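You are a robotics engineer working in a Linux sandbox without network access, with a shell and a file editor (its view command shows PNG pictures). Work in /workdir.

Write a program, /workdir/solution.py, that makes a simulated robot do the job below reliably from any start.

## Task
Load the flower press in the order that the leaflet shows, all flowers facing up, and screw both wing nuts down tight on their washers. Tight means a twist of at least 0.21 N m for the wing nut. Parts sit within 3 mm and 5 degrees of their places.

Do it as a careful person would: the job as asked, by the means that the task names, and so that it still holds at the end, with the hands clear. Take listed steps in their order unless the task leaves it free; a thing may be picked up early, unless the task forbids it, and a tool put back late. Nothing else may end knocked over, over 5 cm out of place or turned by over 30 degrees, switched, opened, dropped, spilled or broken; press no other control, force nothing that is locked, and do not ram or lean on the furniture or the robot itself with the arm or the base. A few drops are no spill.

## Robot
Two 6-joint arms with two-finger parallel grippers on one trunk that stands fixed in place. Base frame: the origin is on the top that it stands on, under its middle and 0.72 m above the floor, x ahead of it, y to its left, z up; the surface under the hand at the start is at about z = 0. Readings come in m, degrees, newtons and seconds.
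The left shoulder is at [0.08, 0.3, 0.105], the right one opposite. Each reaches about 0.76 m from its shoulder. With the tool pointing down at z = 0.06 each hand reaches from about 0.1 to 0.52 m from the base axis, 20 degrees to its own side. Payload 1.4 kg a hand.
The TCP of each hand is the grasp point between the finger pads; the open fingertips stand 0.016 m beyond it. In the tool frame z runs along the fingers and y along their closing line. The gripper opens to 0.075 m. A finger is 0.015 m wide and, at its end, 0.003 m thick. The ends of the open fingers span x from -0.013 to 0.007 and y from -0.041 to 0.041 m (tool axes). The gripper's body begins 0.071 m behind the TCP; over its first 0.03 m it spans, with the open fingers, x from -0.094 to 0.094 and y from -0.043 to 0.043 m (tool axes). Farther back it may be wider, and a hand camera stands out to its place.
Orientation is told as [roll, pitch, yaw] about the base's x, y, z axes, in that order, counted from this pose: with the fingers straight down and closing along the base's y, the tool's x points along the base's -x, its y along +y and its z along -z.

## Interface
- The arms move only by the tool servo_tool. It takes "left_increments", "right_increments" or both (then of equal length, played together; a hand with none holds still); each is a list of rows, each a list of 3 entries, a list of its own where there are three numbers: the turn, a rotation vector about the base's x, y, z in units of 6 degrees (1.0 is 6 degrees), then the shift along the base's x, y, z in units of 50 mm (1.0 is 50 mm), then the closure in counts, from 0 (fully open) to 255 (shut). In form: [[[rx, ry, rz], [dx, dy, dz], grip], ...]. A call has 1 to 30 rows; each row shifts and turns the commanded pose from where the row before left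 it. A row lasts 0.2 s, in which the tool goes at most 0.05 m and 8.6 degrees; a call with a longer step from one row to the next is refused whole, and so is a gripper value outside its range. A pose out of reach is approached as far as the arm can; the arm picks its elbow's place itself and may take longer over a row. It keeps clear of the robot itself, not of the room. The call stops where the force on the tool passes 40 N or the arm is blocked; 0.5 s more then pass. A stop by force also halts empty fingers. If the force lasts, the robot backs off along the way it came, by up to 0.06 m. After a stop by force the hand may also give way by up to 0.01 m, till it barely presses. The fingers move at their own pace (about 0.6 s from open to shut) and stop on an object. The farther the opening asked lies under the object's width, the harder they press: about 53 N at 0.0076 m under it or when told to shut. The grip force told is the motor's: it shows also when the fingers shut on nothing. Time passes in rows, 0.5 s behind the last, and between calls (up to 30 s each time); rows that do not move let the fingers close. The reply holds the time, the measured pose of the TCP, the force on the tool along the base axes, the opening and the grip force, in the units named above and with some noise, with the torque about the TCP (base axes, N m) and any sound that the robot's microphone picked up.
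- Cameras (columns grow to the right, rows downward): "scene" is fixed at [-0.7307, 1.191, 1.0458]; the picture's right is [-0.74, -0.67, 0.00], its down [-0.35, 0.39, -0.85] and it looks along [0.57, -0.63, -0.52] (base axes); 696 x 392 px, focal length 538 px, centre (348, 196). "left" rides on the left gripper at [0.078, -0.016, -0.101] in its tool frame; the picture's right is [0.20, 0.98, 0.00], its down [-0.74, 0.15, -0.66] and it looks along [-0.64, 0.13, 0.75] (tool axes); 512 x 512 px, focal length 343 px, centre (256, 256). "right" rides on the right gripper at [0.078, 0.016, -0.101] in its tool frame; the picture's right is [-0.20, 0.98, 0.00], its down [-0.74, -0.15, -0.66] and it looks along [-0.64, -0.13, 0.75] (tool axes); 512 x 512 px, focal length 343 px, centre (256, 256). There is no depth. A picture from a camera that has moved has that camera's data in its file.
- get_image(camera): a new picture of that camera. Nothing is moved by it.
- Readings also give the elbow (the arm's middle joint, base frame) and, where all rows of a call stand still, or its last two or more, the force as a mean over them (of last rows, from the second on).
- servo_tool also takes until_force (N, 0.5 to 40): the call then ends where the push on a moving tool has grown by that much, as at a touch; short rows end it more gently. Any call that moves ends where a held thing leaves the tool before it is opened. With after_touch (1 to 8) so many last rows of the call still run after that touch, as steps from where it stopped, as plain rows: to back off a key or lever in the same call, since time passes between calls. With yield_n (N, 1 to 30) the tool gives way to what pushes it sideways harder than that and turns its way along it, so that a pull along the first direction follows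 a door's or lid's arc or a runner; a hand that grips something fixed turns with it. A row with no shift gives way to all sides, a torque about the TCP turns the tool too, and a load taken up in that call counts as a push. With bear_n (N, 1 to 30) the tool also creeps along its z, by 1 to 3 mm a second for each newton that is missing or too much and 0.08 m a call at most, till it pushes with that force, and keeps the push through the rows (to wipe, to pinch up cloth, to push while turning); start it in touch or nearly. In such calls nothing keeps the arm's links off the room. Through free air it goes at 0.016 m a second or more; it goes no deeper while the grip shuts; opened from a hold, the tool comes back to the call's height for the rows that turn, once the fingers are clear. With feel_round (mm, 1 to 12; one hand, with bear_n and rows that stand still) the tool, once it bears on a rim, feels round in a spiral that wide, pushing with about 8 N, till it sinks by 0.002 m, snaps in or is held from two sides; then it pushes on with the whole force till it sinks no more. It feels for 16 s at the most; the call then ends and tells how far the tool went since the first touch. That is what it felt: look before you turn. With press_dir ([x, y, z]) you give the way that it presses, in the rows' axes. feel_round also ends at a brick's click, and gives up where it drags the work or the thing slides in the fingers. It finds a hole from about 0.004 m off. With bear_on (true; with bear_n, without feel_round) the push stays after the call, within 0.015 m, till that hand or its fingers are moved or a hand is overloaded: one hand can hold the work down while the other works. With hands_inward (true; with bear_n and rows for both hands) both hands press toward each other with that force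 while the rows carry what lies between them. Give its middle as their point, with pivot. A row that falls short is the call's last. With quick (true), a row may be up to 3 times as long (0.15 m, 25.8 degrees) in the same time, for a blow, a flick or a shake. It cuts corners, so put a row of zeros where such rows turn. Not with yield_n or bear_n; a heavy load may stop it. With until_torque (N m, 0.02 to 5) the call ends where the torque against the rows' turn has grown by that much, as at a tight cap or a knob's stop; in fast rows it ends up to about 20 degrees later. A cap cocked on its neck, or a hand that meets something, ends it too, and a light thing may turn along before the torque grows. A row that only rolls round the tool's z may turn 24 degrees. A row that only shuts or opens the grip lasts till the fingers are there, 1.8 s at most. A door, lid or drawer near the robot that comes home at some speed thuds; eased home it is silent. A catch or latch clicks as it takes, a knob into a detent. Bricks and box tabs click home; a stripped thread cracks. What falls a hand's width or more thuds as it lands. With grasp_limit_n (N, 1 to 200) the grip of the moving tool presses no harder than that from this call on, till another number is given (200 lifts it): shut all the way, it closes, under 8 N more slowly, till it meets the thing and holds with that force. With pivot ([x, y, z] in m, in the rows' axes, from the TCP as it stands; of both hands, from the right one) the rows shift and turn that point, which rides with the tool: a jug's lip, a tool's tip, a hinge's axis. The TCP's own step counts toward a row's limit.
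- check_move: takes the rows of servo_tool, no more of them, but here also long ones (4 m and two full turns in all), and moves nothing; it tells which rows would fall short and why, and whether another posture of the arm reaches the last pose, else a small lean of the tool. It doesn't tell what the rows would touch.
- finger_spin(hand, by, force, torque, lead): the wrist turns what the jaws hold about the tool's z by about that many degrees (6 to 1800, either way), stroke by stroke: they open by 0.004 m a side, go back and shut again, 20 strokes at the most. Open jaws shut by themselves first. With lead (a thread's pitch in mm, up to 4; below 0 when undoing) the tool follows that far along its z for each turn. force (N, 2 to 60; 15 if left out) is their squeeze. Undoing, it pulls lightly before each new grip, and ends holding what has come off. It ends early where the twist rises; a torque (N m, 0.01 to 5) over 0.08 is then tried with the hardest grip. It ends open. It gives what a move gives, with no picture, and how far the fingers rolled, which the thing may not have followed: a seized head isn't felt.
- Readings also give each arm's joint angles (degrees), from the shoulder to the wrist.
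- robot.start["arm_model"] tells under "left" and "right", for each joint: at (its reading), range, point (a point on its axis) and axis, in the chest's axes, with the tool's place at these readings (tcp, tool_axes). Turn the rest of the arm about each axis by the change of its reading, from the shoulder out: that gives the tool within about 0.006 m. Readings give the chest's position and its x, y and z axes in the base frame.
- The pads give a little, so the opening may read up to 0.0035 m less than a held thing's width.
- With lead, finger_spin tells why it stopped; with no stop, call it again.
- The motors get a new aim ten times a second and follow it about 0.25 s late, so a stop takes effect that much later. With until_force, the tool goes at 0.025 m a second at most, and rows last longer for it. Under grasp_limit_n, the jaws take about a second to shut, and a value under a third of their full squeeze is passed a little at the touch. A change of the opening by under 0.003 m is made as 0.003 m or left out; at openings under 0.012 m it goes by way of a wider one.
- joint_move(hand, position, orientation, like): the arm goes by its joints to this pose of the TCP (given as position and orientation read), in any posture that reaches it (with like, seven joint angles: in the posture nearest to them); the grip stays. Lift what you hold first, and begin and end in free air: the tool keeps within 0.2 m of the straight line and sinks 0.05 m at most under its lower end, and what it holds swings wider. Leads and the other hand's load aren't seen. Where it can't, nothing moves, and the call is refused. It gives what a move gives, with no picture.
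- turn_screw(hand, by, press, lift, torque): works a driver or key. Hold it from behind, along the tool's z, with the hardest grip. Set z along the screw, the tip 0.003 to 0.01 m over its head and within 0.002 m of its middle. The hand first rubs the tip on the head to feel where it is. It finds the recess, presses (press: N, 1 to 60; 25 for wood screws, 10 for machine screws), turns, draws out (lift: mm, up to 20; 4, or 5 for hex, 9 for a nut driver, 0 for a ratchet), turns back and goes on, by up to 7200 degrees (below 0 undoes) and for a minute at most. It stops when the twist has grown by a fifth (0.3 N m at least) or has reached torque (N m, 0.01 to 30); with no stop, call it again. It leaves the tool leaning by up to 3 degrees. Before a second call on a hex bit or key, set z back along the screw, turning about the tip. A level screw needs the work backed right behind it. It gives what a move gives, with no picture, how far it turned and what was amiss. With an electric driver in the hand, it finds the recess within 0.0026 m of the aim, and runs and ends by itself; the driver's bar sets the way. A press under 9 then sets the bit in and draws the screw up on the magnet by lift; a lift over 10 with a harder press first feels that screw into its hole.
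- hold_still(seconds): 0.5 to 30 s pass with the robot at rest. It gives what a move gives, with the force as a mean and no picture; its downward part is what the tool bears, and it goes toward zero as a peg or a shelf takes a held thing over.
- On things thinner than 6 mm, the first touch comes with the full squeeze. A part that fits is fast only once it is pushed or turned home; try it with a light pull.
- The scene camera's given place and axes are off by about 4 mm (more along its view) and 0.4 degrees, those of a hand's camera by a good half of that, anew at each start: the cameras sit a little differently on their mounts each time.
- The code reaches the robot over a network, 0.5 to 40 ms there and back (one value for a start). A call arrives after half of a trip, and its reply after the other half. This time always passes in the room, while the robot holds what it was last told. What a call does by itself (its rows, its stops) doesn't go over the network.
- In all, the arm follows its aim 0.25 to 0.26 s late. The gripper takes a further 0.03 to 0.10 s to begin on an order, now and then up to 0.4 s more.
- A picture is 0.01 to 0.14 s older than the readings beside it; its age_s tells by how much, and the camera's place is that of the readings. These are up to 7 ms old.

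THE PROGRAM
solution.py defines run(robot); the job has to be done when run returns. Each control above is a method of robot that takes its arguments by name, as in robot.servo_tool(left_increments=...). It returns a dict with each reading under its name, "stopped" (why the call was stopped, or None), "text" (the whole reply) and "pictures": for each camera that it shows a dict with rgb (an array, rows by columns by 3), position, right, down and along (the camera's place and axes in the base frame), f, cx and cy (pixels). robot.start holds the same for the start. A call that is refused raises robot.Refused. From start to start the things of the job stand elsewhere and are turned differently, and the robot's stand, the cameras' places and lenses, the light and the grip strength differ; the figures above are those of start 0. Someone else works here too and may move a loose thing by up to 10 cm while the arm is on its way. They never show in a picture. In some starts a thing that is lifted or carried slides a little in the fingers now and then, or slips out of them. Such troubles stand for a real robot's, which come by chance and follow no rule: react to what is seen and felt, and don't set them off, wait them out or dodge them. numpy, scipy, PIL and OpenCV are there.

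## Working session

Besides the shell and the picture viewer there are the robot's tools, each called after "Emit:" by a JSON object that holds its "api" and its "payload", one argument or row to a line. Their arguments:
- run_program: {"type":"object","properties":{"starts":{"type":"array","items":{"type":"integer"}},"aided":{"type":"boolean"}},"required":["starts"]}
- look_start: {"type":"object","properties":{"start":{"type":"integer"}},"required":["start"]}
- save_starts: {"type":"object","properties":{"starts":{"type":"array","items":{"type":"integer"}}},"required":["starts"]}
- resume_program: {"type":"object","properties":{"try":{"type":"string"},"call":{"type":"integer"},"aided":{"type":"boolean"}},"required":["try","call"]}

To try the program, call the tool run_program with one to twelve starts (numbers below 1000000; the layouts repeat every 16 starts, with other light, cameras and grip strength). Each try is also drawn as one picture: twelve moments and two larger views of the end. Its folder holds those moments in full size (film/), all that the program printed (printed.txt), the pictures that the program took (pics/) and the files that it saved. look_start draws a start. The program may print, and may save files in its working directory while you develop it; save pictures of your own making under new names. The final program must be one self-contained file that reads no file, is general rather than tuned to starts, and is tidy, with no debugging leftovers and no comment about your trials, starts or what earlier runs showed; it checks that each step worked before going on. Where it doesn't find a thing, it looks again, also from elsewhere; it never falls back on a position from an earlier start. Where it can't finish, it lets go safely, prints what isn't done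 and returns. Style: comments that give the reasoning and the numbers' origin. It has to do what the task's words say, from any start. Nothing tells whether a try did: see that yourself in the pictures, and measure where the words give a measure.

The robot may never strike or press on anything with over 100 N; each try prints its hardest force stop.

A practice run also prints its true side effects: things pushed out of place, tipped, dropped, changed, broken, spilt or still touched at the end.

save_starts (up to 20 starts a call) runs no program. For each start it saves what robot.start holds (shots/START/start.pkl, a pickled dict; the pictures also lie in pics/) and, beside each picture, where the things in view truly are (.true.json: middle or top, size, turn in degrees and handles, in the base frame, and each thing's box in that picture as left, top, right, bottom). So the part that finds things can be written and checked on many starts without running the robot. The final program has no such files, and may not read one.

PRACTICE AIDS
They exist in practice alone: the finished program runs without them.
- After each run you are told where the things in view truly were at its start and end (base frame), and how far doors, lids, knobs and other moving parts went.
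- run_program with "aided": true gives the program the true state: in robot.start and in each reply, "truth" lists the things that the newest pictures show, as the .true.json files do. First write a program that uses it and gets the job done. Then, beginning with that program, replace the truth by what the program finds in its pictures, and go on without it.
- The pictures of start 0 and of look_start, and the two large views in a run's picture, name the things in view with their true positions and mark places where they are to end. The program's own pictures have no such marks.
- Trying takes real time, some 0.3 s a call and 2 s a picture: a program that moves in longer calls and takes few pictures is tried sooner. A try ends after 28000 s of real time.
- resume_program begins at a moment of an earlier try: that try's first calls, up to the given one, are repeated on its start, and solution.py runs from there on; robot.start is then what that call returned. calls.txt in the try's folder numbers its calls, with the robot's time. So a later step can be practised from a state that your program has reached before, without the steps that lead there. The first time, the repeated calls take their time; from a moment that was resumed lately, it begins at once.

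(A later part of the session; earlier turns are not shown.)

```bash
cd /workdir/dev; ls; wc -l p*.py; cat p6_job.py
```

```text
build.py
cal.pkl
chaos.py
dbg.py
e.py
e1.py
e10.py
e11.py
e12.py
e13.py
e14.py
e15.py
e16.py
e17.py
e18.py
e19.py
e2.py
e20.py
e21.py
e22.py
e3.py
e4.py
e5.py
e6.py
e7.py
e8.py
e9.py
ed.py
final.py
full.py
lg.py
lint.py
mkbolt.py
mknuts.py
mkset.py
off.py
p1_geom.py
p2_view.py
p3_shape.py
p3r_read.py
p4_arm.py
p5_parts.py
p5s_find.py
p6_job.py
p7_press.py
rp.sh
sheet.py
t1.py
t10.py
t11.py
t12.py
t13.py
t14.py
t15.py
t16.py
t17.py
t18.py
t19.py
t2.py
t20.py
t21.py
t22.py
t23.py
t24.py
t25.py
t26.py
t27.py
t28.py
t29.py
t3.py
t30.py
t31.py
t32.py
t33.py
t34.py
t35.py
t36.py
t37.py
t4.py
t40.py
t41.py
t42.py
t43.py
t44.py
t45.py
t46.py
t47.py
t48.py
t49.py
t5.py
t50.py
t51.py
t6.py
t7.py
t8.py
t9.py
v0.py
v1.py
   115 p1_geom.py
   227 p2_view.py
   224 p3_shape.py
    60 p3r_read.py
   449 p4_arm.py
   186 p5_parts.py
   232 p5s_find.py
   449 p6_job.py
   536 p7_press.py
  2478 total


# ---------------------------------------------------------------------------
# The workplace: what is where, and taking and laying down any part
# ---------------------------------------------------------------------------

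# Where an arm first looks at the mat: x, y, z, yaw and pitch for the left one, mirrored for the right.
# The postures differ widely, so that each joint's error shows, and together they cover the arm's racks.
TOUR = ((-0.04, 0.10, 0.12, -45, 10), (-0.05, 0.20, 0.13, -5, 10), (-0.06, 0.33, 0.13, -10, 10),
        (-0.04, 0.27, 0.11, -60, 10), (-0.07, 0.24, 0.11, 25, 15), (0.00, 0.14, 0.11, -95, 10),
        (-0.04, 0.15, 0.10, -130, 0), (-0.02, 0.38, 0.11, -40, 20))
TABLE_EDGE = (MAT_HALF[0], 0.145)   # x and z: the raised table with the leaflet begins right behind the mat
WRIST_MIDDLE, WRIST_RADIUS = (-0.044, 0, -0.166), 0.095   # in the tool's frame; the radius takes in its motors
STRIPS = {"pad": 4, **dict.fromkeys(BLOTTERS, 1), "lid": 1}   # how many of each the kit has


class Workplace:
    def __init__(self, robot):
        mat = find_mat(View(robot.start["pictures"]["scene"]))
        if mat is None:
            mat = find_mat(View(robot.get_image(camera="scene")["pictures"]["scene"]))
        if mat is None:
            raise Trouble("the mat with the press does not show")
        self.arms = [Arm(robot, hand, mat) for hand in ("left", "right")]
        # The nearer arm works at the press. The other one brings it what it can't reach.
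        self.main, self.helper = self.arms[::1 if mat[1, 3] >= 0 else -1]
        self.active = None
        self.press = turn(EZ, -90 * self.main.side)   # x along it, away from the main arm
        self.top = BASE_TOP          # of the stack
        self.stack_view = None       # the picture in which it was last found right
        self.fitted = []             # the washers and nuts that are on the bolts
        self.loose = []              # the parts that lie about, as far as they are known
        self.left = dict(STRIPS, **{"washer": 2, "wing nut": 2})   # how many are still to be fitted
        self.hint = np.zeros(3)      # where a part was last lost
        self.stray = None            # its name, until it has been looked for
        self.mistaken = []           # poses at which a closer look found nothing

    # -- room ----------------------------------------------------------------

    def use(self, arm):
        """Only one arm works at a time. The other waits, swung outward."""
        if arm is not self.active:
            self.park(self.arms[arm is self.arms[0]])
            self.active = arm
        return arm

    def turn_to(self, side):
        """Washers and nuts need an upright hand, so each bolt is served by the nearer arm."""
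        self.main, self.helper = sorted(self.arms, key=lambda arm: arm.distance(self.bolt(side)))

    def nearest(self, spot):
        """The arms by their distance from a spot. Changing arms is worth 0.1 m."""
        return sorted(self.arms, key=lambda arm: arm.distance(spot) - 0.1 * (arm is self.active))

    @staticmethod
    def park(arm):
        if arm.fixes:
            arm.rise()
        arm.swing(45)

    def relief(self, without=None, loose=None, top=None):
        """What stands on the table, or would with these loose parts and this height of the stack.
        The hand itself never goes over the raised table."""
        loose = self.loose if loose is None else loose
        things = [block(0, 0, *MAT_HALF, MAT_TOP), block(TABLE_EDGE[0] + 0.3, 0, 0.3, 0.7, 1.0)]
        things += [block(x, y, 0.003, 0.023, RAIL_TOP) for x in (-0.055, 0.055) for y in RAIL_ROWS]
        things += [ring(5 * MM, PEDESTAL_TOP) + [x, y, 0] for x, y in PEDESTALS]
        things += [carry(self.press, points) for points in (
            block(0, 0, 0.106, 0.034, BASE_TOP), block(0, 0, HALF_LENGTH, 0.028, top or self.top),
            ring(3 * MM, BOLT_TOP, -HOLE_SPAN), ring(3 * MM, BOLT_TOP, HOLE_SPAN))]
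        # The robot's own mast, in three steps, and each arm's foot, with a berth for the hand's body, on its plate.
        own = [ring(0.052, 0.047), ring(0.045, 0.093), ring(0.030, 1.0)]
        own += [points + arm.kin.points[0] * [1, 1, 0] for arm in self.arms for points in (
            ring(0.045, 0.15), block(0, 0, 0.025, 0.115, 0.05), block(0, 0, 0.04, 0.1, 0.005))]
        base = max(self.arms, key=lambda arm: len(arm.fixes)).base
        things += [carry(base, points) for points in own]
        return Relief(things + [part.corners() for part in self.fitted + loose if part is not without])

    @staticmethod
    def fits(arm, tool, hand, relief, margin=JOINT_MARGIN):
        """Whether the hand gets down to a pose, clear of its joints' ends and of things."""
        if tool is None or any(apart(tool, pose) < 0.03 for pose in arm.barred):
            return False
        if np.linalg.norm(np.maximum((carry(tool, WRIST_MIDDLE)[::2] - TABLE_EDGE) * [-1, 1], 0)) < WRIST_RADIUS:
            return False
        if arm.room(tool) < margin:
            return False
        way = arm.way_up(tool)[::-1] + [tool]
        passed = [between(a, b, share) for a, b in zip(way, way[1:]) for share in (0, 0.25, 0.5, 0.75, 1)]
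        return (min(relief.clearance(pose, hand) for pose in passed) > -0.1 * MM
                and min(arm.room(pose) for pose in way) > margin)

    def can_go(self, arm, tool, hand, relief):
        """Likewise, and clear of the robot itself."""
        return self.fits(arm, tool, hand, relief) and self.use(arm).follows(arm.way_up(tool)[::-1] + [tool])

    # -- looking -------------------------------------------------------------

    def calibrate(self, arm):
        """Looks at the mat from each posture of the tour, and again until the arm's model has twice
        foretold where the grid would show to a third of a square. Returns the pictures."""
        views, foretold, relief = [], 0, self.relief()
        self.use(arm)
        for count, (x, y, z, yaw, pitch) in enumerate(TOUR * 2):
            if foretold >= 2 and count >= len(TOUR):
                break
            goal = tool_pose((x, y * arm.side, z), yaw * arm.side, pitch)
            if self.can_go(arm, goal, OPEN_HAND, relief):
                arm.move(goal)
                view = arm.look(afresh=foretold < 2)
                if view.surprise is not None:
                    foretold += len(arm.fixes) > 2 and np.linalg.norm(view.surprise[3:]) < GRID / 3
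                    views.append(view)
        if foretold < 2:
            raise Trouble(f"the {arm.hand} camera does not find its place over the mat")
        return views

    def look_at(self, spot, unlike=(), height=CARRY_HEIGHT + 5 * MM):
        """A picture of a spot from as near as may be, not from the side of the pictures in unlike."""
        relief = self.relief()
        for arm in self.nearest(spot):
            options = []
            for yaw in range(-180, 180, 30):
                # The spot shows above the fingers or, if need be, off to one side or between them.
                for right, down, cost in ((0, -0.42, 0), (-0.37, -0.4, 70), (0.37, -0.4, 70), (0, -0.12, 110)):
                    tool = tool_pose((0, 0, height), yaw, 10)
                    camera = tool @ arm.camera
                    ray = camera[:3, :3] @ [right, down, 1]
                    tool = shift((spot - camera[:3, 3] - ray * (spot[2] - camera[2, 3]) / ray[2])) @ tool
                    if arm.distance(tool[:3, 3]) > FOLDED_REACH and all(
                            angle_between(ray * [1, 1, 0], (spot - view.eye) * [1, 1, 0]) > 55 for view in unlike):
                        options.append((cost + abs(wrap(yaw - tool_yaw(arm.pose))) / 2, tool))
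            for _, tool in sorted(options, key=lambda option: option[0]):
                if self.can_go(arm, tool, OPEN_HAND, relief):
                    arm.aim_opening(MAX_OPENING)
                    arm.travel(tool)
                    view = arm.look()
                    for part in self.fitted:   # or it might be taken for a loose one that lies farther off
                        view.clear &= ~grown(part.shape.mask(view, part.pose), 5)
                    return view
        return None

    def on_press(self, part):
        """Whether a sighting is of something that has been fitted, or of the press's own base.
        A loose strip can hang on one bolt by a hole. It can't hang on both, or be pierced elsewhere."""
        if not isinstance(part, Strip):
            x, y, z = np.abs(carry(inverse(self.press), part.corners().mean(0)))
            return (x < 0.108 and y < 0.036 and z < self.top
                    or any(other.name == part.name and other.is_at(part.pose) for other in self.fitted))
        normal, holes = part.pose[:3, 2], 0
        for side in (-1, 1):
            height = (part.pose[:3, 3] - self.bolt(side)) @ normal / normal[2]
            x, y, _ = np.abs(carry(inverse(part.pose), self.bolt(side) + height * EZ))
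            if height < BOLT_TOP - 6 * MM and x < HALF_LENGTH and y < part.width / 2:
                holes += 1 if np.hypot(x - HOLE_SPAN, y) < 6 * MM else 2
        return holes > 1

    def note(self, view, name, heights):
        """Adds what a picture shows of one kind of part to what is known. The better sighting counts."""
        finder = {"washer": find_washers, "wing nut": find_nuts}.get(name, find_strips)
        relief = self.relief(loose=[])
        for part in (part for height in heights for part in finder(view, relief, height)):
            same = [other for other in self.loose if other.name == part.name and (
                other.is_at(part.pose) or STRIPS.get(part.name) == 1) or type(other) is type(part) and apart(
                other.pose, part.pose) < 8 * MM]
            debug('note', part.name, sp(part.pose), round(part.support, 2), round(part.merit), len(same), self.on_press(part))
            if self.left[part.name] and not self.on_press(part) and all(
                    (part.sure, part.merit) > (other.sure, other.merit) for other in same):
                self.loose = [other for other in self.loose if other not in same] + [part]

    def doubted(self, pose):
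        return sum(np.linalg.norm(pose[:2, 3] - other[:2, 3]) < 0.012 for other in self.mistaken)

    def known(self, name):
        """The loose parts of a name: the likeliest first, then those nearest to where one was last."""
        return sorted((part for part in self.loose if part.name == name), key=lambda part: (
            2 * self.doubted(part.pose) + (part.support < 0.5 or not part.sure),
            np.linalg.norm(part.pose[:2, 3] - self.hint[:2])))

    def search(self, name, count):
        """Looks over the table until count parts of a name are known: outward from where a part was last,
        first the near spots, these again from another side, then likewise the far ones."""
        xs = (-0.03, -0.16) if name in STRIPS else (-0.11, -0.21, 0.04)
        spots = sorted(((x, y, 0.01) for x in xs for y in np.arange(-0.45, 0.46, 0.15)),
                       key=lambda spot: np.linalg.norm(spot - self.hint))
        near, far, earlier = [(*self.hint[:2], 0.01)] + spots[:4], spots[4:], {}
        for spot in near * 2 + far * 2:
            if sum(part.sure and not self.doubted(part.pose) for part in self.known(name)) >= count:
                break
            view = self.look_at(np.array(spot), earlier.get(spot, ()), 0.125 if name in STRIPS else 0.105)
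            if view is not None:
                earlier[spot] = [view]
                # What fell near the press may lie on top of it.
                on_stack = np.linalg.norm(spot) < 0.2 and self.top > 0.025
                self.note(view, name, [0.014, self.top + 4 * MM] if on_stack else [0.014])

    def find(self, name):
        """A loose part of this name. One that has gone astray is looked for first: it may lie on others."""
        stray, self.stray = self.stray, None
        if stray:
            self.search(stray, min(len(self.known(stray)) + 1, self.left[stray]))
        if stray != name:
            self.search(name, 1)
        if not self.known(name):
            raise Trouble(f"no {name} is to be found")
        return self.known(name)[0]

    def forget(self, part):
        self.loose = [other for other in self.loose if other is not part]
        self.hint = part.pose[:3, 3]

    def fit_bolts(self, view, foot, sides=(-1, 1)):
        """The press's pose, fitted to what shows of its bolts above the height foot."""
        return Fit(bolts_shape(foot + MM, sides), self.press, [view], [0, 0, 0.5, 1.5 * MM, 1.5 * MM, 0],
                   (6, 4, 3, 2, 1.5),
                   ignore=lambda points, pixels, view: ~view.shows(pixels) | (points[:, 2] < foot + 1.5 * MM))

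    def measure_press(self, view, sides=(-1, 1)):
        """The base has a millimetre or two of play in its cradle, so the bolts are measured again and again."""
        fit = self.fit_bolts(view, self.top + 2 * MM * bool(self.fitted), sides)
        debug('press', sp(fit.pose), round(fit.support, 2), [(carry(fit.pose, [s * HOLE_SPAN, 0, 0]) - self.bolt(s))[:2] * 1e3 for s in sides])
        if fit.support > 0.4:
            self.press = fit.pose

    def bolt(self, side):
        return carry(self.press, [side * HOLE_SPAN, 0, 0])

    def press_view(self, aside=0.0):
        """A picture along the press, with both bolts in it."""
        arm = self.use(self.main)
        arm.aim_opening(max(arm.opening, 0.06))   # or the fingers would hide the nearer one
        arm.travel(tool_pose((aside / 4, 0.05 * arm.side, 0.1), (300 * aside - 90) * arm.side, 10))
        return arm.look()

    # -- taking and laying down ----------------------------------------------

    def choose(self, arm, part, grips, top=None, slacks=(2 * MM, 0)):
        """The first of these grips that the arm can make, or None. Those come first that leave the fingers
        room even if the part turns out to lie a little off."""
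        relief, grips = self.relief(without=part, top=top), list(grips)
        for slack in slacks:
            for grip in grips:
                if (all(grip.tool(relief, shift(off) @ part.pose) is not None for off in ring(slack, 0, count=4))
                        and self.can_go(arm, grip.tool(relief), grip.hand, relief)):
                    debug('grip', arm.hand, part.name, grip.exact, grip.pitch, grip.roll, round(tool_yaw(grip.tool(relief))), grip.tool(relief)[:3, 3] * 1e3, round(arm.room(grip.tool(relief))), slack)
                    return grip
        return None

    def straddle(self, arm, grip):
        """Brings the open fingers down beside a part. Someone may move it meanwhile, so it is looked at
        from just above, and again when the fingers are down."""
        part, relief = grip.part, self.relief(without=grip.part)
        self.use(arm).aim_opening(grip.opening)
        goal, down = grip.tool(relief), False
        for _ in range(8):
            # Fingertips that rub on the table can't be steered, so they touch it only at the very end.
            lift = max(2.5 * MM - relief.clearance(goal, grip.hand), 0) if down else HOVER
            if down:
                arm.move(shift(0, 0, lift) @ goal, 0.05)
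                arm.settle(shift(0, 0, lift) @ goal, level=MM, height=0.6 * MM, tries=5)
            else:
                arm.travel(shift(0, 0, lift) @ goal)
            view = arm.look()
            fit = Fit(part.shape, part.pose, [view], part.spread, part.reaches) if down else part.refit([view])
            debug('down' if down else 'hover', part.name, sp(fit.pose), round(fit.support, 2), show(twist_between(part.pose, fit.pose)), show(twist_between(shift(0, 0, lift) @ goal, arm.pose)), arm.force)
            if down:
                down = fit.support > 0.6 * part.support and np.linalg.norm((fit.pose - part.pose)[:3, 3]) < 4 * MM
                if down and np.linalg.norm((arm.pose - goal)[:2, 3]) < 1.8 * MM:
                    # A lying nut offers a millimetre or two to grip, so the fingertips are set on the table: 7 to 10 N.
                    touch = isinstance(part, Nut) and part.tilt > 20 and relief.clearance(goal, grip.tips) < 0.2 * MM
                    if lift > 0.5 * MM:
                        arm.move(shift(0, 0, -2 * MM * touch) @ goal, 0.03)
                    return
                continue
            if (fit.support < min(0.35, 0.7 * part.support)
                    or isinstance(part, Strip) and not is_strip(part.name, view, fit)):
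                self.mistaken.append(part.pose)
                raise Lost(part, "is not where it was seen")
            # Two fits of the same part differ by up to 0.7 mm, which must not rule out the grip that was chosen.
            before, goal = goal, grip.tool(relief, part.seen(fit, view).pose, 0.7 * MM)
            if goal is None:
                raise Lost(part, "lies with no room for the fingers")
            down = apart(before, goal) < 8 * MM
        raise Trouble(f"the fingers don't get beside the {part.name}")

    def pick(self, arm, grip):
        """Grips a part and lifts it."""
        part = grip.part
        self.straddle(arm, grip)
        arm.set_opening(0, grasp_limit_n=grip.squeeze)
        if not grip.exact:   # a light grip may only be wedged on a slanted face; a hard one seats the part
            arm.send([arm.aim] * 2, grasp_limit_n=HARDEST)
        debug('closed', arm.opening, arm.squeeze, arm.force)
        if not (arm.holds and grip.widths[0] < arm.opening < grip.widths[1]):
            arm.set_opening(grip.opening)
            raise Lost(part, f"was missed by the {arm.hand} hand")
        part.in_hand = inverse(arm.pose) @ part.pose
        if grip.exact:
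            # While it still rests on something, its height is known, and so its place in the hand shows best.
            view = arm.look()
            fit = Fit(part.shape, part.pose, [view], [0.5, 0.5, part.spread[2], 2 * MM, 2 * MM, 0.3 * MM], part.reaches)
            debug('gripped', sp(inverse(part.pose) @ fit.pose), round(fit.support, 2), sp(inverse(view.tool) @ fit.pose))
            part.in_hand, part.support = inverse(view.tool) @ fit.pose, fit.support
        arm.load, part.grip = part, grip
        self.forget(part)
        arm.rise()

    def track(self, arm, needed=True):
        """Measures afresh how the part lies in the hand, since it may have slid. Returns its true pose."""
        part, view = arm.load, arm.look()
        guess = view.tool @ part.in_hand
        fit = Fit(part.shape, guess, [view], [0.3] * 3 + [0.2 * MM] * 3, (2.5, 1.5))
        # What slips mostly turns about the line between the fingertips.
        pivot, line = carry(view.tool, (TIP - 4 * MM) * EZ), view.tool[:3, 1]
        guesses = [shift(z * MM * view.tool[:3, 2] + x * MM * view.tool[:3, 0]) @ turn(line, tilt, pivot) @ guess
                   for tilt in (0, -4, 4, -9, 9, -15, 15) for x, z in ((0, 0), (0, 3), (-5, 0), (5, 0))]
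        loose = best_fit(part.shape, guesses, [view], part.slip, (8, 6, 4, 2.5, 1.5), 0.52, axes=guess[:3, :3])
        debug('track', sp(loose.pose), 'slip', sp(inverse(guess) @ loose.pose), round(loose.support, 2), round(fit.support, 2))
        # A slip along the line of sight would show only in a small part's size, which the light falsifies as much.
        moved = np.abs(view.project(carry(loose.pose, part.holes)) - view.project(carry(fit.pose, part.holes))).max()
        debug('   moved', round(moved, 1))
        if loose.support > fit.support + 0.05 and moved > 1.5:
            fit = loose
        if fit.support > min(0.33, 0.75 * part.support):   # a washer that mirrors the dark hand shows poorly
            part.in_hand = inverse(view.tool) @ fit.pose
        elif needed:
            raise Trouble(f"the {part.name} does not show in the {arm.hand} hand")
        return view.tool @ part.in_hand

    def release(self, arm):
        part, arm.load = arm.load, None
        arm.set_opening(part.grip.opening)
        arm.rise()

    @staticmethod
    def hand_for(part, place, in_hand, relief, fall=0.04):
        """The hand's pose for letting a part go at a place. It stays higher, by up to fall,
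        if the fingers reach farther down than the part."""
        goal = place @ inverse(in_hand)
        return shift(0, 0, np.clip(-relief.clearance(goal, part.grip.hand), 0, fall)) @ goal

    def first_place(self, arm, part, in_hand, places, relief, fall=0.0):
        """The first of these poses of a part to which the arm can bring it, or None."""
        return next((place for place in places if self.can_go(
            arm, self.hand_for(part, place, in_hand, relief, fall), part.grip.hand, relief)), None)

    def lay(self, arm, place):
        """Sets the held part down at a pose."""
        part, relief = arm.load, self.relief()
        arm.travel(shift(0, 0, HOVER) @ self.hand_for(part, place, part.in_hand, relief))
        if isinstance(part, Strip):
            self.track(arm, needed=False)
        goal = self.hand_for(part, place, part.in_hand, relief)
        arm.move(shift(0, 0, 4 * MM) @ goal, 0.05)
        arm.move(goal, 0.03)
        arm.settle(goal, level=2 * MM, height=0.8 * MM, tries=3)
        part.pose, part.support = place, 1.0
        self.loose.append(part)
        self.hint = place[:3, 3]
        self.release(arm)

    def free_places(self, part, pose):
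        """Poses in which a part that lay at pose could be laid down, the nearest to the press first:
        level on an empty rack for a strip, else as it lay, turned any way, on a bare part of the mat."""
        relief = self.relief(without=None if isinstance(part, Strip) else part)   # a strip is to change its rack
        if isinstance(part, Strip):
            way = turn(EZ, 180 * (pose[0, 0] < 0))
            # A little farther from the press than the racks' middles, so that a finger fits in between.
            places = [shift(0, row + 3 * MM * np.sign(row), RAIL_TOP + part.thickness) @ way
                      for row in sorted(RAIL_ROWS, key=abs)]
            return [shift(0, 0, MM) @ place for place in places
                    if part.resting(place, relief)[2, 3] < place[2, 3] + MM]
        spots = sorted(((x, y, 0) for x in (-0.085, 0, 0.08) for y in np.arange(-0.28, 0.281, 0.035)),
                       key=lambda spot: np.hypot(spot[0] + 0.05, spot[1]))
        disc = np.vstack([ring(radius * MM, 0) for radius in range(0, 27, 3)])
        return (part.resting(shift(spot) @ turn(EZ, yaw) @ shift(-pose[:3, 3]) @ pose, relief, MM)
                for spot in spots if relief.under(disc + spot).max() < MAT_TOP + MM
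                for yaw in sorted(range(-180, 180, 30), key=abs))

    def move_part(self, arm, part, suits):
        """Has an arm lay a part down at a free place that suits. Returns whether it found a way to."""
        grip = self.choose(arm, part, part.grips())
        if grip is None:
            return False
        relief, part.grip = self.relief(without=part), grip
        place = self.first_place(arm, part, inverse(grip.tool(relief)) @ part.pose,
                                 filter(suits, self.free_places(part, part.pose)), relief)
        if place is None:
            return False
        debug('move to', sp(place))
        self.pick(arm, grip)
        self.lay(arm, place)
        return True

    def suits_main(self, grips, place, relief):
        """Whether the main arm could take a part from a place by one of these grips, with room to spare."""
        return any(self.fits(self.main, grip.tool(relief, place), grip.hand, relief, 2 * JOINT_MARGIN)
                   for grip in grips)

    def clear_away(self, strip):
        """Moves a strip that is in the way to an empty rack."""
        if not any(self.move_part(arm, strip, lambda place: True) for arm in (self.main, self.helper)):
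            raise Lost(strip, "is in the way, and neither hand gets at it")

    def take(self, part):
        """Takes a strip or a washer with the main arm. If it can't get at it, the other arm brings it nearer."""
        def suits(place):
            return self.suits_main(usual, place, self.relief(without=part))

        for other in [other for other in self.loose if isinstance(other, Strip) and other is not part]:
            if other.lies_on(part.pose) or other.lies_on(self.press):
                self.clear_away(other)
        grips = part.grips()
        usual = grips[:len(grips) // 2]
        grip = self.choose(self.main, part, usual)
        if grip is None:
            if not self.move_part(self.helper, part, suits):
                # The only racks that both arms reach may be taken by strips that are needed later.
                nearest = sorted((other for other in self.loose if isinstance(other, Strip)
                                  and other.pose[1, 3] * self.main.side < 0), key=lambda other: abs(other.pose[1, 3]))
                if nearest and nearest[0] is not part and self.move_part(
                        self.main, nearest[0], lambda place: place[1, 3] * self.main.side > 0):
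                    self.move_part(self.helper, part, suits)
            grip = self.choose(self.main, part, part.grips())
        if grip is None:
            raise Lost(part, "lies where neither hand gets at it")
        self.pick(self.main, grip)

    def recover(self, trouble):
        """After a failed step: nothing in the hands, and the working arm up and out of the way."""
        print(f"Trying again: {trouble}.")
        debug('RECOVER', trouble)
        if isinstance(trouble, Lost):
            self.forget(trouble.part)
            self.stray = trouble.part.name
        arm = self.active
        try:
            if arm.squeeze > 1.0 and not arm.load:
                arm.set_opening(arm.opening + FINGER_ROOM)
            arm.rise()
            if arm.load:
                part = arm.load
                places = self.free_places(part, arm.pose @ part.in_hand)
                place = self.first_place(arm, part, part.in_hand, places, self.relief(), 0.03)
                if place is None:
                    raise Trouble(f"there is no place for the {part.name}")
                self.lay(arm, place)
        except Lost as lost:
            self.recover(lost)
```

```bash
cd /workdir/dev; cat p7_press.py
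```

```text
# ---------------------------------------------------------------------------
# The job
# ---------------------------------------------------------------------------

TRIES = 8                        # of each step
# From where the leaflet is read: x, y, z, yaw and pitch for the left arm, mirrored for the right.
READING = ((0.02, 0.20, 0.39, -30, 62), (0.00, 0.20, 0.39, -45, 62), (-0.03, 0.20, 0.35, -15, 70),
           (-0.03, 0.15, 0.35, -35, 70))

# The job asks for 0.21 N m. The twist is felt to about 0.05 N m, and the fingers stay on the wings up to 0.45.
TIGHT = 0.33
SQUEEZE_PER_TWIST = 40           # N per N m: the wings pry the fingers apart, which tells the twist a second time
FORK = 0.015                     # the fingers' opening beside the hub, which is 13.8 mm across
FORK_LAG = 31                    # degrees that they then turn before their edges meet the wings
STROKE = 195                     # degrees: half a turn of the nut, and a run-up
PITCH = 1 * MM                   # of the thread
LOADED_TOP = 0.050               # of the lid on the whole stack


class Job(Workplace):
    def persist(self, what, step, done):
        """Repeats a step until a look shows that it has worked."""
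        for _ in range(TRIES):
            try:
                step()
            except FAILURES as failure:
                self.recover(failure)
            if done():
                self.stray = None
                debug('DONE', what, self.main.reply['time_s'])
                return
        raise Trouble(f"{what} has failed {TRIES} times")

    def survey(self):
        for arm in (self.helper, self.main):
            for view in self.calibrate(arm):
                self.note(view, "pad", [RAIL_TOP + 3 * MM])
        view = self.stack_view = self.press_view()
        base = Fit(SHEET, shift(0, 0, BASE_TOP) @ self.press, [view], (0, 0, 1, 2 * MM, 2 * MM, 0), (8, 6, 4, 2.5))
        self.press = shift(0, 0, -BASE_TOP) @ base.pose
        self.measure_press(view)

    def read_order(self):
        """The layers as the leaflet shows them, from the bottom up."""
        for arm in (self.main, self.helper):
            self.use(arm).rise()
            arm.swing(0)
            order = None
            for x, y, z, yaw, pitch in READING:
                goal = tool_pose((x, y * arm.side, z), yaw * arm.side, pitch)
                if order is None and arm.room(goal) > JOINT_MARGIN:
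                    arm.move(goal)
                    order = read_leaflet(arm.look())
            arm.swing(0)
            if order:
                return order
        raise Trouble("the leaflet can't be read")

    # -- strips and washers --------------------------------------------------

    def enter_bolts(self, seat, depth):
        """Brings the held part, which is to end at seat(), onto the bolts until their tips are depth into it."""
        arm, part = self.main, self.main.load

        def at(height, along=0.0):
            rise = BOLT_TOP + height - carry(seat(), part.holes)[0, 2]
            return shift(0, along * arm.side, rise) @ seat() @ inverse(part.in_hand)

        def entered():
            """How far the holes are beside the bolts, and how far each is below the tips."""
            now = carry(self.track(arm), part.holes)
            debug('entered', (now - carry(seat(), part.holes))[:, :2].ravel() * 1e3, (now[:, 2] - BOLT_TOP) * 1e3)
            return np.abs(now - carry(seat(), part.holes))[:, :2].max(), BOLT_TOP - now[:, 2]

        arm.travel(at(12 * MM))   # a strip that has tipped in the fingers hangs up to 9 mm lower
        for along in np.array([0, 0, 1, -1, 1, -1]) * MM:   # along the press, the pictures tell a place least well
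            self.track(arm)
            arm.settle(at(2 * MM, along), carry(part.in_hand, part.holes), 0.6 * MM, 1.2 * MM)
            arm.move(at(-depth, along), 0.02)
            aside, below = entered()
            # Caught on a tip's taper, it needs a little more push. On the tips' flats it would only slide in the hand.
            if aside < 1.5 * MM + abs(along) and below.max() > -0.3 * MM and below.min() < depth / 2:
                arm.move(at(-depth - MM, along), 0.02)
                aside, below = entered()
            if aside < 3 * MM and below.min() > depth / 2:
                return
            # The base may have shifted in its cradle, so the part is held aside for a new look at the bolts.
            arm.move(at(10 * MM), 0.03)
            arm.move(shift(-part.width / 2 - 0.018, 0, 0) @ at(10 * MM), 0.1)
            view = arm.look()
            view.clear &= ~grown(part.shape.mask(view, view.tool @ part.in_hand), 4)
            self.measure_press(view)
            arm.move(at(8 * MM), 0.1)
        raise Trouble(f"the {part.name} does not go onto the bolts")

    def slide_down(self, seat):
        """Lowers the held part along the bolts until the fingertips all but touch the stack, and lets go."""
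        arm, part = self.main, self.main.load
        goal = seat @ inverse(part.in_hand)
        lowest = carry(goal, np.vstack(finger_shape(part.width, [(0, 2)]).pieces))[:, 2].min()
        gap, start = max(self.top - lowest, 0) + MM, arm.pose[2, 3] - goal[2, 3]
        # In one long move the hand would stray sideways by 2 mm, more than the holes' clearance.
        for height in np.linspace(start, gap, max(int((start - gap) / 0.012), 0) + 2)[1:]:
            arm.move(shift(0, 0, height) @ goal, 0.05)
        self.release(arm)

    def lies_on_stack(self, strip, seat, view):
        """Whether a picture shows a strip's face and outline at seat, with both bolts standing out of it.
        Under glare the base's wood looks as smooth as a pad, so the top must also differ from what it was."""
        if same_face(view, self.stack_view, shift(0, 0, self.top) @ self.press):
            debug('placed', strip.name, 'same face')
            return False
        fit = Fit(strip.shape, seat, [view], [0.1, 0.1, 1, MM, MM, 0.2 * MM], (4, 2.5, 1.5))
        bolts = [self.fit_bolts(view, seat[2, 3], [side]).support for side in (-1, 1)]
        debug('placed', strip.name, sp(inverse(seat) @ fit.pose), round(fit.support, 2), print_on(view, fit.pose)[0], np.array(bolts))
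        return fit.support > 0.36 and min(bolts) > 0.25 and print_on(view, fit.pose)[0] == strip.name

    def add_layer(self, name):
        model, let_go = Strip(name), False

        def seat():
            return shift(0, 0, self.top + model.thickness) @ self.press

        def step():
            nonlocal let_go
            let_go, strip = False, self.find(name)
            self.take(strip)
            if strip.in_hand[1, 1] < 0:   # it could only be taken the other way round
                strip.in_hand = strip.in_hand @ turn(EZ, 180)
            self.enter_bolts(seat, 4.5 * MM)
            self.slide_down(seat())
            let_go = True

        def done():
            # One that has slipped out can have fallen onto both bolts only from right above them.
            if not let_go and np.linalg.norm((self.hint - seat()[:3, 3])[:2]) > 0.03:
                return False
            for aside in (0, 0.04, -0.04)[:3 if let_go else 2]:
                view = self.press_view(aside)
                if self.lies_on_stack(model, seat(), view):
                    self.top, self.stack_view = self.top + model.thickness, view
                    self.measure_press(view)
                    return True
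            if let_go:
                self.stray, self.hint = name, np.zeros(3)
            return False

        self.hint = np.zeros(3)
        self.persist(f"laying the {name}", step, done)
        self.left[name] -= 1

    def push_down(self, side):
        """A washer can catch askew on the bolt. The fingertips, one on each side of the bolt, level it and push it home."""
        arm = self.use(self.main)
        goal = (tool_pose([*self.bolt(side)[:2], self.top + WASHER_THICKNESS + MM + TIP], -90 * arm.side)
                @ shift(-TIP_MIDDLE, 0, 0))
        arm.aim_opening(0.012)   # halfway between the bolt's width and the washer's
        arm.travel(shift(0, 0, 0.018) @ goal)
        arm.settle(shift(0, 0, 0.018) @ goal, level=MM)
        arm.move(goal, 0.02)
        arm.rise()

    def add_washer(self, side):
        model = Washer()

        def seat():
            return shift(self.bolt(side)[:2], self.top + model.thickness)

        def in_place():
            view = self.press_view()
            fit = Fit(Shape(WASHER.pieces), seat(), [view], [1, 1, 0, MM, MM, MM])
            debug('washer', sp(inverse(seat()) @ fit.pose), round(fit.support, 2))
            self.measure_press(view)
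            model.pose = fit.pose
            return fit.support > 0.45 and apart(seat(), fit.pose) < 4 * MM

        def step():
            washer = self.find("washer")
            self.take(washer)
            held = tool_pose(np.zeros(3), -90 * self.main.side) @ washer.in_hand
            spun = turn(EZ, heading(held[:3, 0]))   # it is round, so it may stay as it lies in the hand
            self.enter_bolts(lambda: seat() @ spun, 3.5 * MM)
            self.slide_down(seat() @ spun)
            self.stray, self.hint = "washer", seat()[:3, 3]   # until it shows in its place

        def done():
            if in_place():
                return True
            if np.linalg.norm((self.hint - self.bolt(side))[:2]) > 0.02:
                return False
            self.push_down(side)
            return in_place()

        self.turn_to(side)
        self.hint = self.bolt(side) - 0.1 * EX
        self.persist("putting a washer on", step, done)
        self.fitted.append(model)
        self.left["washer"] -= 1

    # -- wing nuts -----------------------------------------------------------

    def study(self, nut):
        """One picture leaves it open which way a nut lies, so it is looked at from two sides, or three."""
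        spot, views, relief = carry(nut.pose, HUB_HEIGHT * EZ), [], self.relief(loose=[])
        best = None
        while len(views) < 3 and (best is None or best.support < 0.5):
            view = self.look_at(spot, views, CARRY_HEIGHT)
            if view is None:
                break
            views.append(view)
            if len(views) > 1:
                found = [other for view in views for other in find_nuts(view, relief, spot[2], views, spot)
                         if not self.on_press(other)]
                again = nut.refit(views, nut.ROUGH)
                if again.support > 0.45:
                    found.append(Nut().seen(again, view))
                best = max(found, key=lambda other: other.support, default=best)
                debug('study', len(views), [(round(o.tilt), round(float(o.support), 2)) for o in found], sp((best or nut).pose)[3:], round((best or nut).wings))
        if best is None:
            self.mistaken.append(shift(spot))
            raise Lost(nut, "does not show where it was believed to be")
        nut.pose, nut.support, nut.sure = best.pose, best.support, True
        if nut.tilt < 20:
            nut.pose = shift(nut.pose[:3, 3]) @ turn(EZ, nut.wings)
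        resting = nut.resting(nut.pose, relief)
        debug('studied', round(nut.tilt), round(np.degrees(nut.pose[2, 0])), (resting - nut.pose)[2, 3] * 1e3)
        if apart(resting, nut.pose) < 2 * MM:
            nut.pose = resting

    def stand_up(self, arm, nut, side):
        """Has an arm set a lying nut down on the lid, where the main arm reaches it, on the rim of its seat
        and as nearly upright as the hand can hold it there. Returns whether it found a way to."""
        def tipped(spot, tilt, yaw):
            rim = HUB_RADIUS * abs(np.sin(np.radians(tilt)))
            return shift(spot[:2], self.top + rim + 0.5 * MM) @ turn(EZ, yaw) @ turn(EX, tilt)

        nut.grip = self.choose(arm, nut, nut.useful_grips(nut.pose))
        if nut.grip is None:
            return False
        relief = self.relief(without=nut)
        in_hand = inverse(nut.grip.tool(relief)) @ nut.pose
        spots = [self.bolt(share * side) for share in (0.45, 0, -0.45)]
        spots = spots[:1] + [spot for spot in spots[1:] if self.main.distance(spot) < UPRIGHT_REACH - 0.02]
        # Where a nut was lost from sight, it may still stand.
        spots = [spot for spot in spots if not self.doubted(shift(spot))] or spots
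        way = min((1, -1), key=lambda way: (tipped(spots[0], 30 * way, 0) @ inverse(in_hand))[2, 2])
        yaws = sorted(range(-180, 180, 15), key=lambda yaw: abs(wrap(yaw - nut.wings)))
        places = [tipped(spot, tilt * way, yaw) for tilt in range(15, 41, 5) for spot in spots for yaw in yaws]
        place = self.first_place(arm, nut, in_hand, places, relief)
        if place is None:
            return False
        debug('upright at', round(angle_between(place[:3, 2], EZ)), round(tool_yaw(place @ inverse(in_hand))), place[:2, 3] * 1e3)
        self.pick(arm, nut.grip)
        better = self.first_place(arm, nut, nut.in_hand, [place] + places, relief)   # as it has come to lie in the hand
        self.lay(arm, place if better is None else better)
        nut.pose = shift(nut.pose[:2, 3], self.top) @ turn(EZ, nut.wings)
        return True

    def bring_nut_nearer(self, nut):
        """Has either arm move a nut to a place from which the main arm can take it by the wings,
        even if it falls 8 mm and 12 degrees off."""
        def suits(place):
            middle, tilt = carry(place, HUB_HEIGHT * EZ), 0 if nut.tilt < 20 else Nut.TILTS[0]
            wings = heading(np.cross(EZ, place[:3, 2]) if tilt else place[:3, 0])
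            poses = (nut.resting(shift(middle) @ turn(EZ, wings + 12 * by) @ shift(0, 8 * MM * off, 0)
                                 @ turn(EX, tilt) @ shift(0, 0, -HUB_HEIGHT), relief)
                     for by, off in ((0, 0), (-1, -1), (1, 1), (-1, 1), (1, -1)))
            return all(self.suits_main(nut.useful_grips(pose), pose, relief) for pose in poses)

        relief = self.relief(without=nut, loose=self.known("wing nut"), top=LOADED_TOP)   # as it will be by then
        if not any(self.move_part(arm, nut, suits) for arm in self.nearest(nut.pose[:3, 3])):
            self.mistaken.append(nut.pose)
            raise Lost(nut, "lies where neither hand gets at it")

    def make_room(self):
        """The stack would hem in a nut that lies close beside the press, so such a one is moved beforehand."""
        self.hint = -0.1 * EX
        self.search("wing nut", 2)
        self.loose = [part for part in self.loose if part.sure]
        for nut in self.known("wing nut"):
            try:
                if (np.abs(carry(inverse(self.press), nut.pose[:3, 3])[:2]) < [0.15, 0.075]).all():
                    self.study(nut)
                    if not any(self.choose(arm, nut, nut.useful_grips(nut.pose), LOADED_TOP, [4 * MM])
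                               for arm in self.nearest(nut.pose[:3, 3])):
                        self.bring_nut_nearer(nut)
            except Trouble as trouble:
                self.recover(trouble)
        self.loose = [part for part in self.loose if not isinstance(part, Nut) or part.support > 0.5]
        self.stray, self.mistaken = None, []

    def take_nut(self, side):
        """Ends with a nut upright between the fingers. The nuts lie on their sides, and the hand can't
        lean far enough to take one like that and screw it on, so it is first stood up on the lid."""
        for _ in range(5):
            nut = self.find("wing nut")
            self.study(nut)
            if nut.tilt < 20:
                grip = self.choose(self.main, nut, nut.useful_grips(nut.pose))
                if grip:
                    self.pick(self.main, grip)
                    return nut
            elif any(self.stand_up(arm, nut, side) for arm in self.nearest(nut.pose[:3, 3])):
                continue
            self.bring_nut_nearer(nut)
        raise Trouble("the wing nut does not come to stand upright")

    def fork(self, side, height, yaw):
        """The hand over a nut whose seat is at height, with the fingers' edges equally far from the bolt."""
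        return tool_pose([*self.bolt(side)[:2], height + 3.5 * MM + TIP], yaw) @ shift(3 * MM, 0, 0)

    def stroke_start(self, side):
        """The yaw from which the wrist can make a whole stroke, with the camera on the robot's side."""
        def possible(start):
            return all(self.main.room(self.fork(side, height, start - back)) > JOINT_MARGIN + 2
                       for back in (0, STROKE / 2, STROKE + 12) for height in (BOLT_TOP + 0.01, self.top))

        start = next(filter(possible, sorted(range(0, 210, 3), key=lambda start: abs(start - STROKE / 2))), None)
        if start is None:
            raise Trouble("the wrist has too little room at the bolt")
        return start

    def stroke(self, poses, start, degrees, **options):
        """Turns clockwise through poses(yaw), 7.4 degrees a row after a gentle first one."""
        turns = np.linspace(min(3.5, degrees / 3), degrees, max(int(np.ceil((degrees - 3.5) / 7.4)) + 1, 3))
        return self.main.follow([poses(start - turned) for turned in [*turns, degrees]], **options)

    def seen_on_bolt(self, side, nut, stands):
        """Whether the nut shows squarely on the bolt from these poses of the hand. With its axis known, one
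        picture tells its height. Two also tell the axis, which shifts as the base turns in its cradle."""
        def best_of(heights, yaws, offsets):
            guesses = [shift(self.bolt(side)[:2] + off[:2], height) @ turn(EZ, yaw)
                       for off in offsets for height in heights for yaw in yaws]
            return best_fit(NUT, guesses, views, (0, 0, 8, play, play, MM), (6, 4, 2.5, 1.5), 0.5)

        views, play, middle, fits = [], 1.5 * MM if len(stands) > 1 else 0.2 * MM, np.zeros((1, 3)), []
        self.main.aim_opening(MAX_OPENING)
        for stand in stands:
            self.main.travel(stand)
            views.append(self.main.look())
        if nut.pose is not None:
            yaws = nut.wings + np.array([0, -8, 8])
            fits.append(best_of(nut.pose[2, 3] + np.array([0, -MM, MM]), yaws, middle))
            if fits[0].support < 0.4 and len(views) > 1:
                around = np.vstack([ring(radius * MM, 0, count=8) for radius in (2.5, 5)])
                fits.append(best_of([nut.pose[2, 3]], yaws, around))
        if max((fit.support for fit in fits), default=0) < 0.4:
            fits.append(best_of(np.linspace(self.top + WASHER_THICKNESS, BOLT_TOP, 4), range(0, 180, 12), middle))
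        best = max(fits, key=lambda fit: fit.support)
        # A bare bolt has up to 0.26 of support and no brass. A nut has 0.3 and a quarter at least, in deep shadow.
        brass = max(Brass(view, best.pose[2, 3] + HUB_HEIGHT).share(best.pose) for view in views)
        along, across, _ = carry(inverse(self.press), best.pose[:3, 3]) - side * HOLE_SPAN * EX
        debug('on bolt', round(best.pose[2, 3] * 1e3, 1), round(heading(best.pose[:3, 0])), [round(float(f.support), 2) for f in fits], 'expected', nut.pose is not None and (round(nut.pose[2, 3] * 1e3, 1), round(nut.wings)), round(brass, 2), np.array([along, across]) * 1e3)
        if best.support < (0.25 if brass > 0.12 else 0.4):
            return False
        # The pictures tell a place to about a millimetre, so near the one that was expected they count by half.
        lower = 0 if nut.pose is None else best.pose[2, 3] - nut.pose[2, 3]
        nut.pose = shift(0, 0, -lower / 2 * (abs(lower) < 2.5 * MM)) @ best.pose
        share = 0.5 if np.hypot(along, across) < 1.5 * MM else 1
        self.press = (self.press @ shift(share * along, share * across / 2, 0)
                      @ turn(EZ, np.degrees(side * share * across / (2 * HOLE_SPAN))))
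        return True

    def start_thread(self, side, start):
        """Sets an upright nut on a bolt's tip and gives it half a turn under a light push."""
        def at(height, yaw=start):
            wings = heading((tool_pose(np.zeros(3), yaw) @ nut.in_hand)[:3, 0])
            return shift(self.bolt(side)[:2], BOLT_TOP + height) @ turn(EZ, wings) @ inverse(nut.in_hand)

        arm, nut = self.main, self.take_nut(side)
        # Brass shows poorly against the lid's wood, so its place in the hand is measured over the mat.
        arm.travel(tool_pose((0, 0.16 * arm.side, CARRY_HEIGHT), start - 90))
        self.track(arm)
        arm.travel(at(0.012) @ shift(-0.012, 0, 0))   # a little aside, so that it does not hide the bolt
        self.measure_press(arm.look(), [side])
        arm.move(at(6 * MM), 0.05)
        arm.settle(at(1.5 * MM), carry(nut.in_hand, nut.holes), 0.5 * MM, MM)
        # It sinks 1.5 mm onto the tapered tip. The arm is soft: aiming 4 mm lower pushes with about 10 N.
        for height in (-1.5 * MM, -4 * MM):
            arm.move(at(height), 0.02)
        debug('on tip', (carry(arm.pose @ nut.in_hand, np.zeros(3)) - self.bolt(side)) * 1e3, arm.force)
        self.stroke(lambda yaw: at(-5.5 * MM, yaw), start, 180)
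        debug('turned', (carry(arm.pose @ nut.in_hand, np.zeros(3)) - self.bolt(side)) * 1e3, arm.force, arm.torque)
        arm.move(arm.pose, 0.02)
        nut.pose, arm.load = arm.pose @ nut.in_hand, None
        arm.set_opening(MAX_OPENING)
        return nut

    def twist(self):
        """What the wrist's motors feel about the upright, in N m, friction included."""
        self.main.send([self.main.aim] * 2)
        return self.main.torque[2]

    def tighten(self, side, nut, yaw, end, felt):
        """Goes on with a stroke in small steps until the twist is TIGHT or the hold gives. Returns its last yaw."""
        def poses(yaw):
            return self.fork(side, self.top + WASHER_THICKNESS, yaw)

        arm, peak, sink = self.main, 0, 0
        while True:
            by_wrist = np.mean(felt[-2:]) - np.median(nut.free_twists or [0.11])
            twist, off = (by_wrist + arm.squeeze / SQUEEZE_PER_TWIST) / 2, (arm.pose - poses(yaw))[:3, 3]
            debug('  twist', round(yaw), round(by_wrist, 2), arm.squeeze, arm.opening, off * 1e3)
            # Off the bolt's axis both readings mislead. A hand that climbs, or a twist that falls, is about to slip.
            if twist > 0.15 and (np.linalg.norm(off[:2]) > 3 * MM or off[2] > 2.5 * MM) or twist < peak - 0.08:
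                return yaw
            nut.tight = twist > TIGHT
            if nut.tight or yaw < end - 8 or arm.opening > FORK + 4.5 * MM:
                return yaw
            # A finger's slanted back rides up on its wing, so the hand aims lower by as much.
            peak, sink = max(peak, twist), np.clip(sink + off[2] / 2, 0, 3 * MM)
            self.stroke(lambda yaw: shift(0, 0, -sink) @ poses(yaw), yaw, 4)
            felt, yaw = felt + [self.twist()], yaw - 4

    def fork_stroke(self, side, nut, start):
        """Gripping the wing tips, the fingers slip at 0.3 N m. So they straddle the hub like a fork and
        push the wings round with their edges, for half a turn or until the nut is tight."""
        def poses(yaw):
            return self.fork(side, max(nut.pose[2, 3] - PITCH / 4, self.top + WASHER_THICKNESS), yaw)

        def first_yaw():
            # Closing 15 degrees short of the wings, the fingers can't press on a nut that is already tight.
            return min(start, start + 8 - (start + 8 - (nut.wings - FORK_LAG + 15)) % 180)

        arm, end = self.main, start - STROKE
        opposite = max((start, end), key=lambda yaw: abs(yaw - first_yaw()))
        if not self.seen_on_bolt(side, nut, [poses(opposite), poses(first_yaw())]) and not nut.threaded:
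            raise Lost(nut, "is not on its bolt")
        if abs(wrap(first_yaw() - tool_yaw(arm.pose))) > 20:
            return
        yaw = first = first_yaw()
        arm.settle(poses(first), [[0, side * 0.01, TIP] for side in (-1, 1)], level=0.9 * MM, tries=4)
        blocked = arm.set_opening(FORK, grasp_limit_n=HARDEST)
        debug('forked', arm.opening, arm.squeeze, blocked)
        if not blocked and arm.opening < FORK + 3 * MM and arm.squeeze < 8:
            stopped = self.stroke(poses, first, first - end, until_torque=0.15)
            felt, yaw = [self.twist()], first + wrap(tool_yaw(arm.pose) - first + 100) - 100
            debug('stroke', round(first), round(yaw), stopped, arm.torque, arm.squeeze, arm.opening, arm.force)
            if stopped or arm.squeeze > 0.08 * SQUEEZE_PER_TWIST:
                yaw = self.tighten(side, nut, yaw, end, felt)
            else:
                nut.free_twists += felt
        turned = max(wrap(nut.wings - FORK_LAG - first + 15, 180) - 15 + first - yaw, 0)
        nut.pose = nut.pose @ shift(0, 0, -PITCH * turned / 360) @ turn(EZ, -turned)
        arm.set_opening(MAX_OPENING)

    def screw_down(self, side, nut, start):
        """It has 5 mm of thread to go: ten strokes, and two or three to tighten."""
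        for _ in range(20):
            self.fork_stroke(side, nut, start)
            if nut.tight and nut.pose[2, 3] > self.top + WASHER_THICKNESS + 3 * MM:
                nut.tight = False
                raise Trouble("the wing nut sticks before it is down on its washer")
            if nut.tight:
                return
        raise Trouble("the wing nut does not come tight")

    def add_nut(self, side):
        def step():
            nonlocal nut
            self.use(self.main)
            if not nut.threaded and not self.seen_on_bolt(side, nut, [self.fork(side, BOLT_TOP + 0.01, start)]):
                nut = self.start_thread(side, start)
            self.screw_down(side, nut, start)

        self.turn_to(side)
        nut, start = Nut(), self.stroke_start(side)
        debug('start', self.main.hand, start)
        self.hint = self.bolt(side) * 0.5 - 0.11 * EX
        self.persist("screwing a wing nut on", step, lambda: nut.tight)
        self.fitted.append(nut)
        self.left["wing nut"] -= 1
        return nut

    def prove_nut(self, side, nut):
        """Tries a nut once more with a fresh hold. Drawing the second one down may have eased the first."""
        self.turn_to(side)
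        self.use(self.main)
        nut.tight = False
        self.persist("tightening a wing nut again", lambda: self.screw_down(side, nut, self.stroke_start(side)),
                     lambda: nut.tight)

    def work(self):
        self.survey()
        order = self.read_order()
        self.make_room()
        checkpoint(self, 'read')
        for name in order:
            self.add_layer(name)
        checkpoint(self, 'lid')
        for side in (-1, 1):
            self.add_washer(side)
        checkpoint(self, 'washers')
        first = self.add_nut(1)
        checkpoint(self, 'nut')
        self.prove_nut(-1, self.add_nut(-1))
        self.prove_nut(1, first)

    def withdraw(self):
        """Leaves both hands empty, raised and away from the press."""
        for arm in sorted(self.arms, key=lambda arm: arm is not self.active):
            for step in (self.put_down, self.open_hand, self.park):
                try:
                    step(arm)
                except Trouble as trouble:
                    print(f"While the {arm.hand} arm withdrew, {trouble}.")

    def put_down(self, arm):
        """With no free place for a held part, it is lowered to just above what lies under it."""
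        if arm.load:
            part, relief = arm.load, self.relief()
            place = part.resting(arm.pose @ part.in_hand, relief, 2 * MM)
            arm.move(self.hand_for(part, place, part.in_hand, relief), 0.05)

    @staticmethod
    def open_hand(arm):
        arm.load = None
        arm.set_opening(MAX_OPENING)


def run(robot):
    job = None
    try:
        job = Job(robot)
        job.work()
        print("The press is loaded as the leaflet shows, and both wing nuts are tight.")
    except FAILURES as failure:
        print(f"Not finished: {failure}.")
        if job is None:
            print("Nothing has been fitted.")
        elif any(job.left.values()):
            print("Still to be fitted:", ", ".join(f"{count} x {name}" for name, count in job.left.items() if count))
    if job:
        job.withdraw()
```

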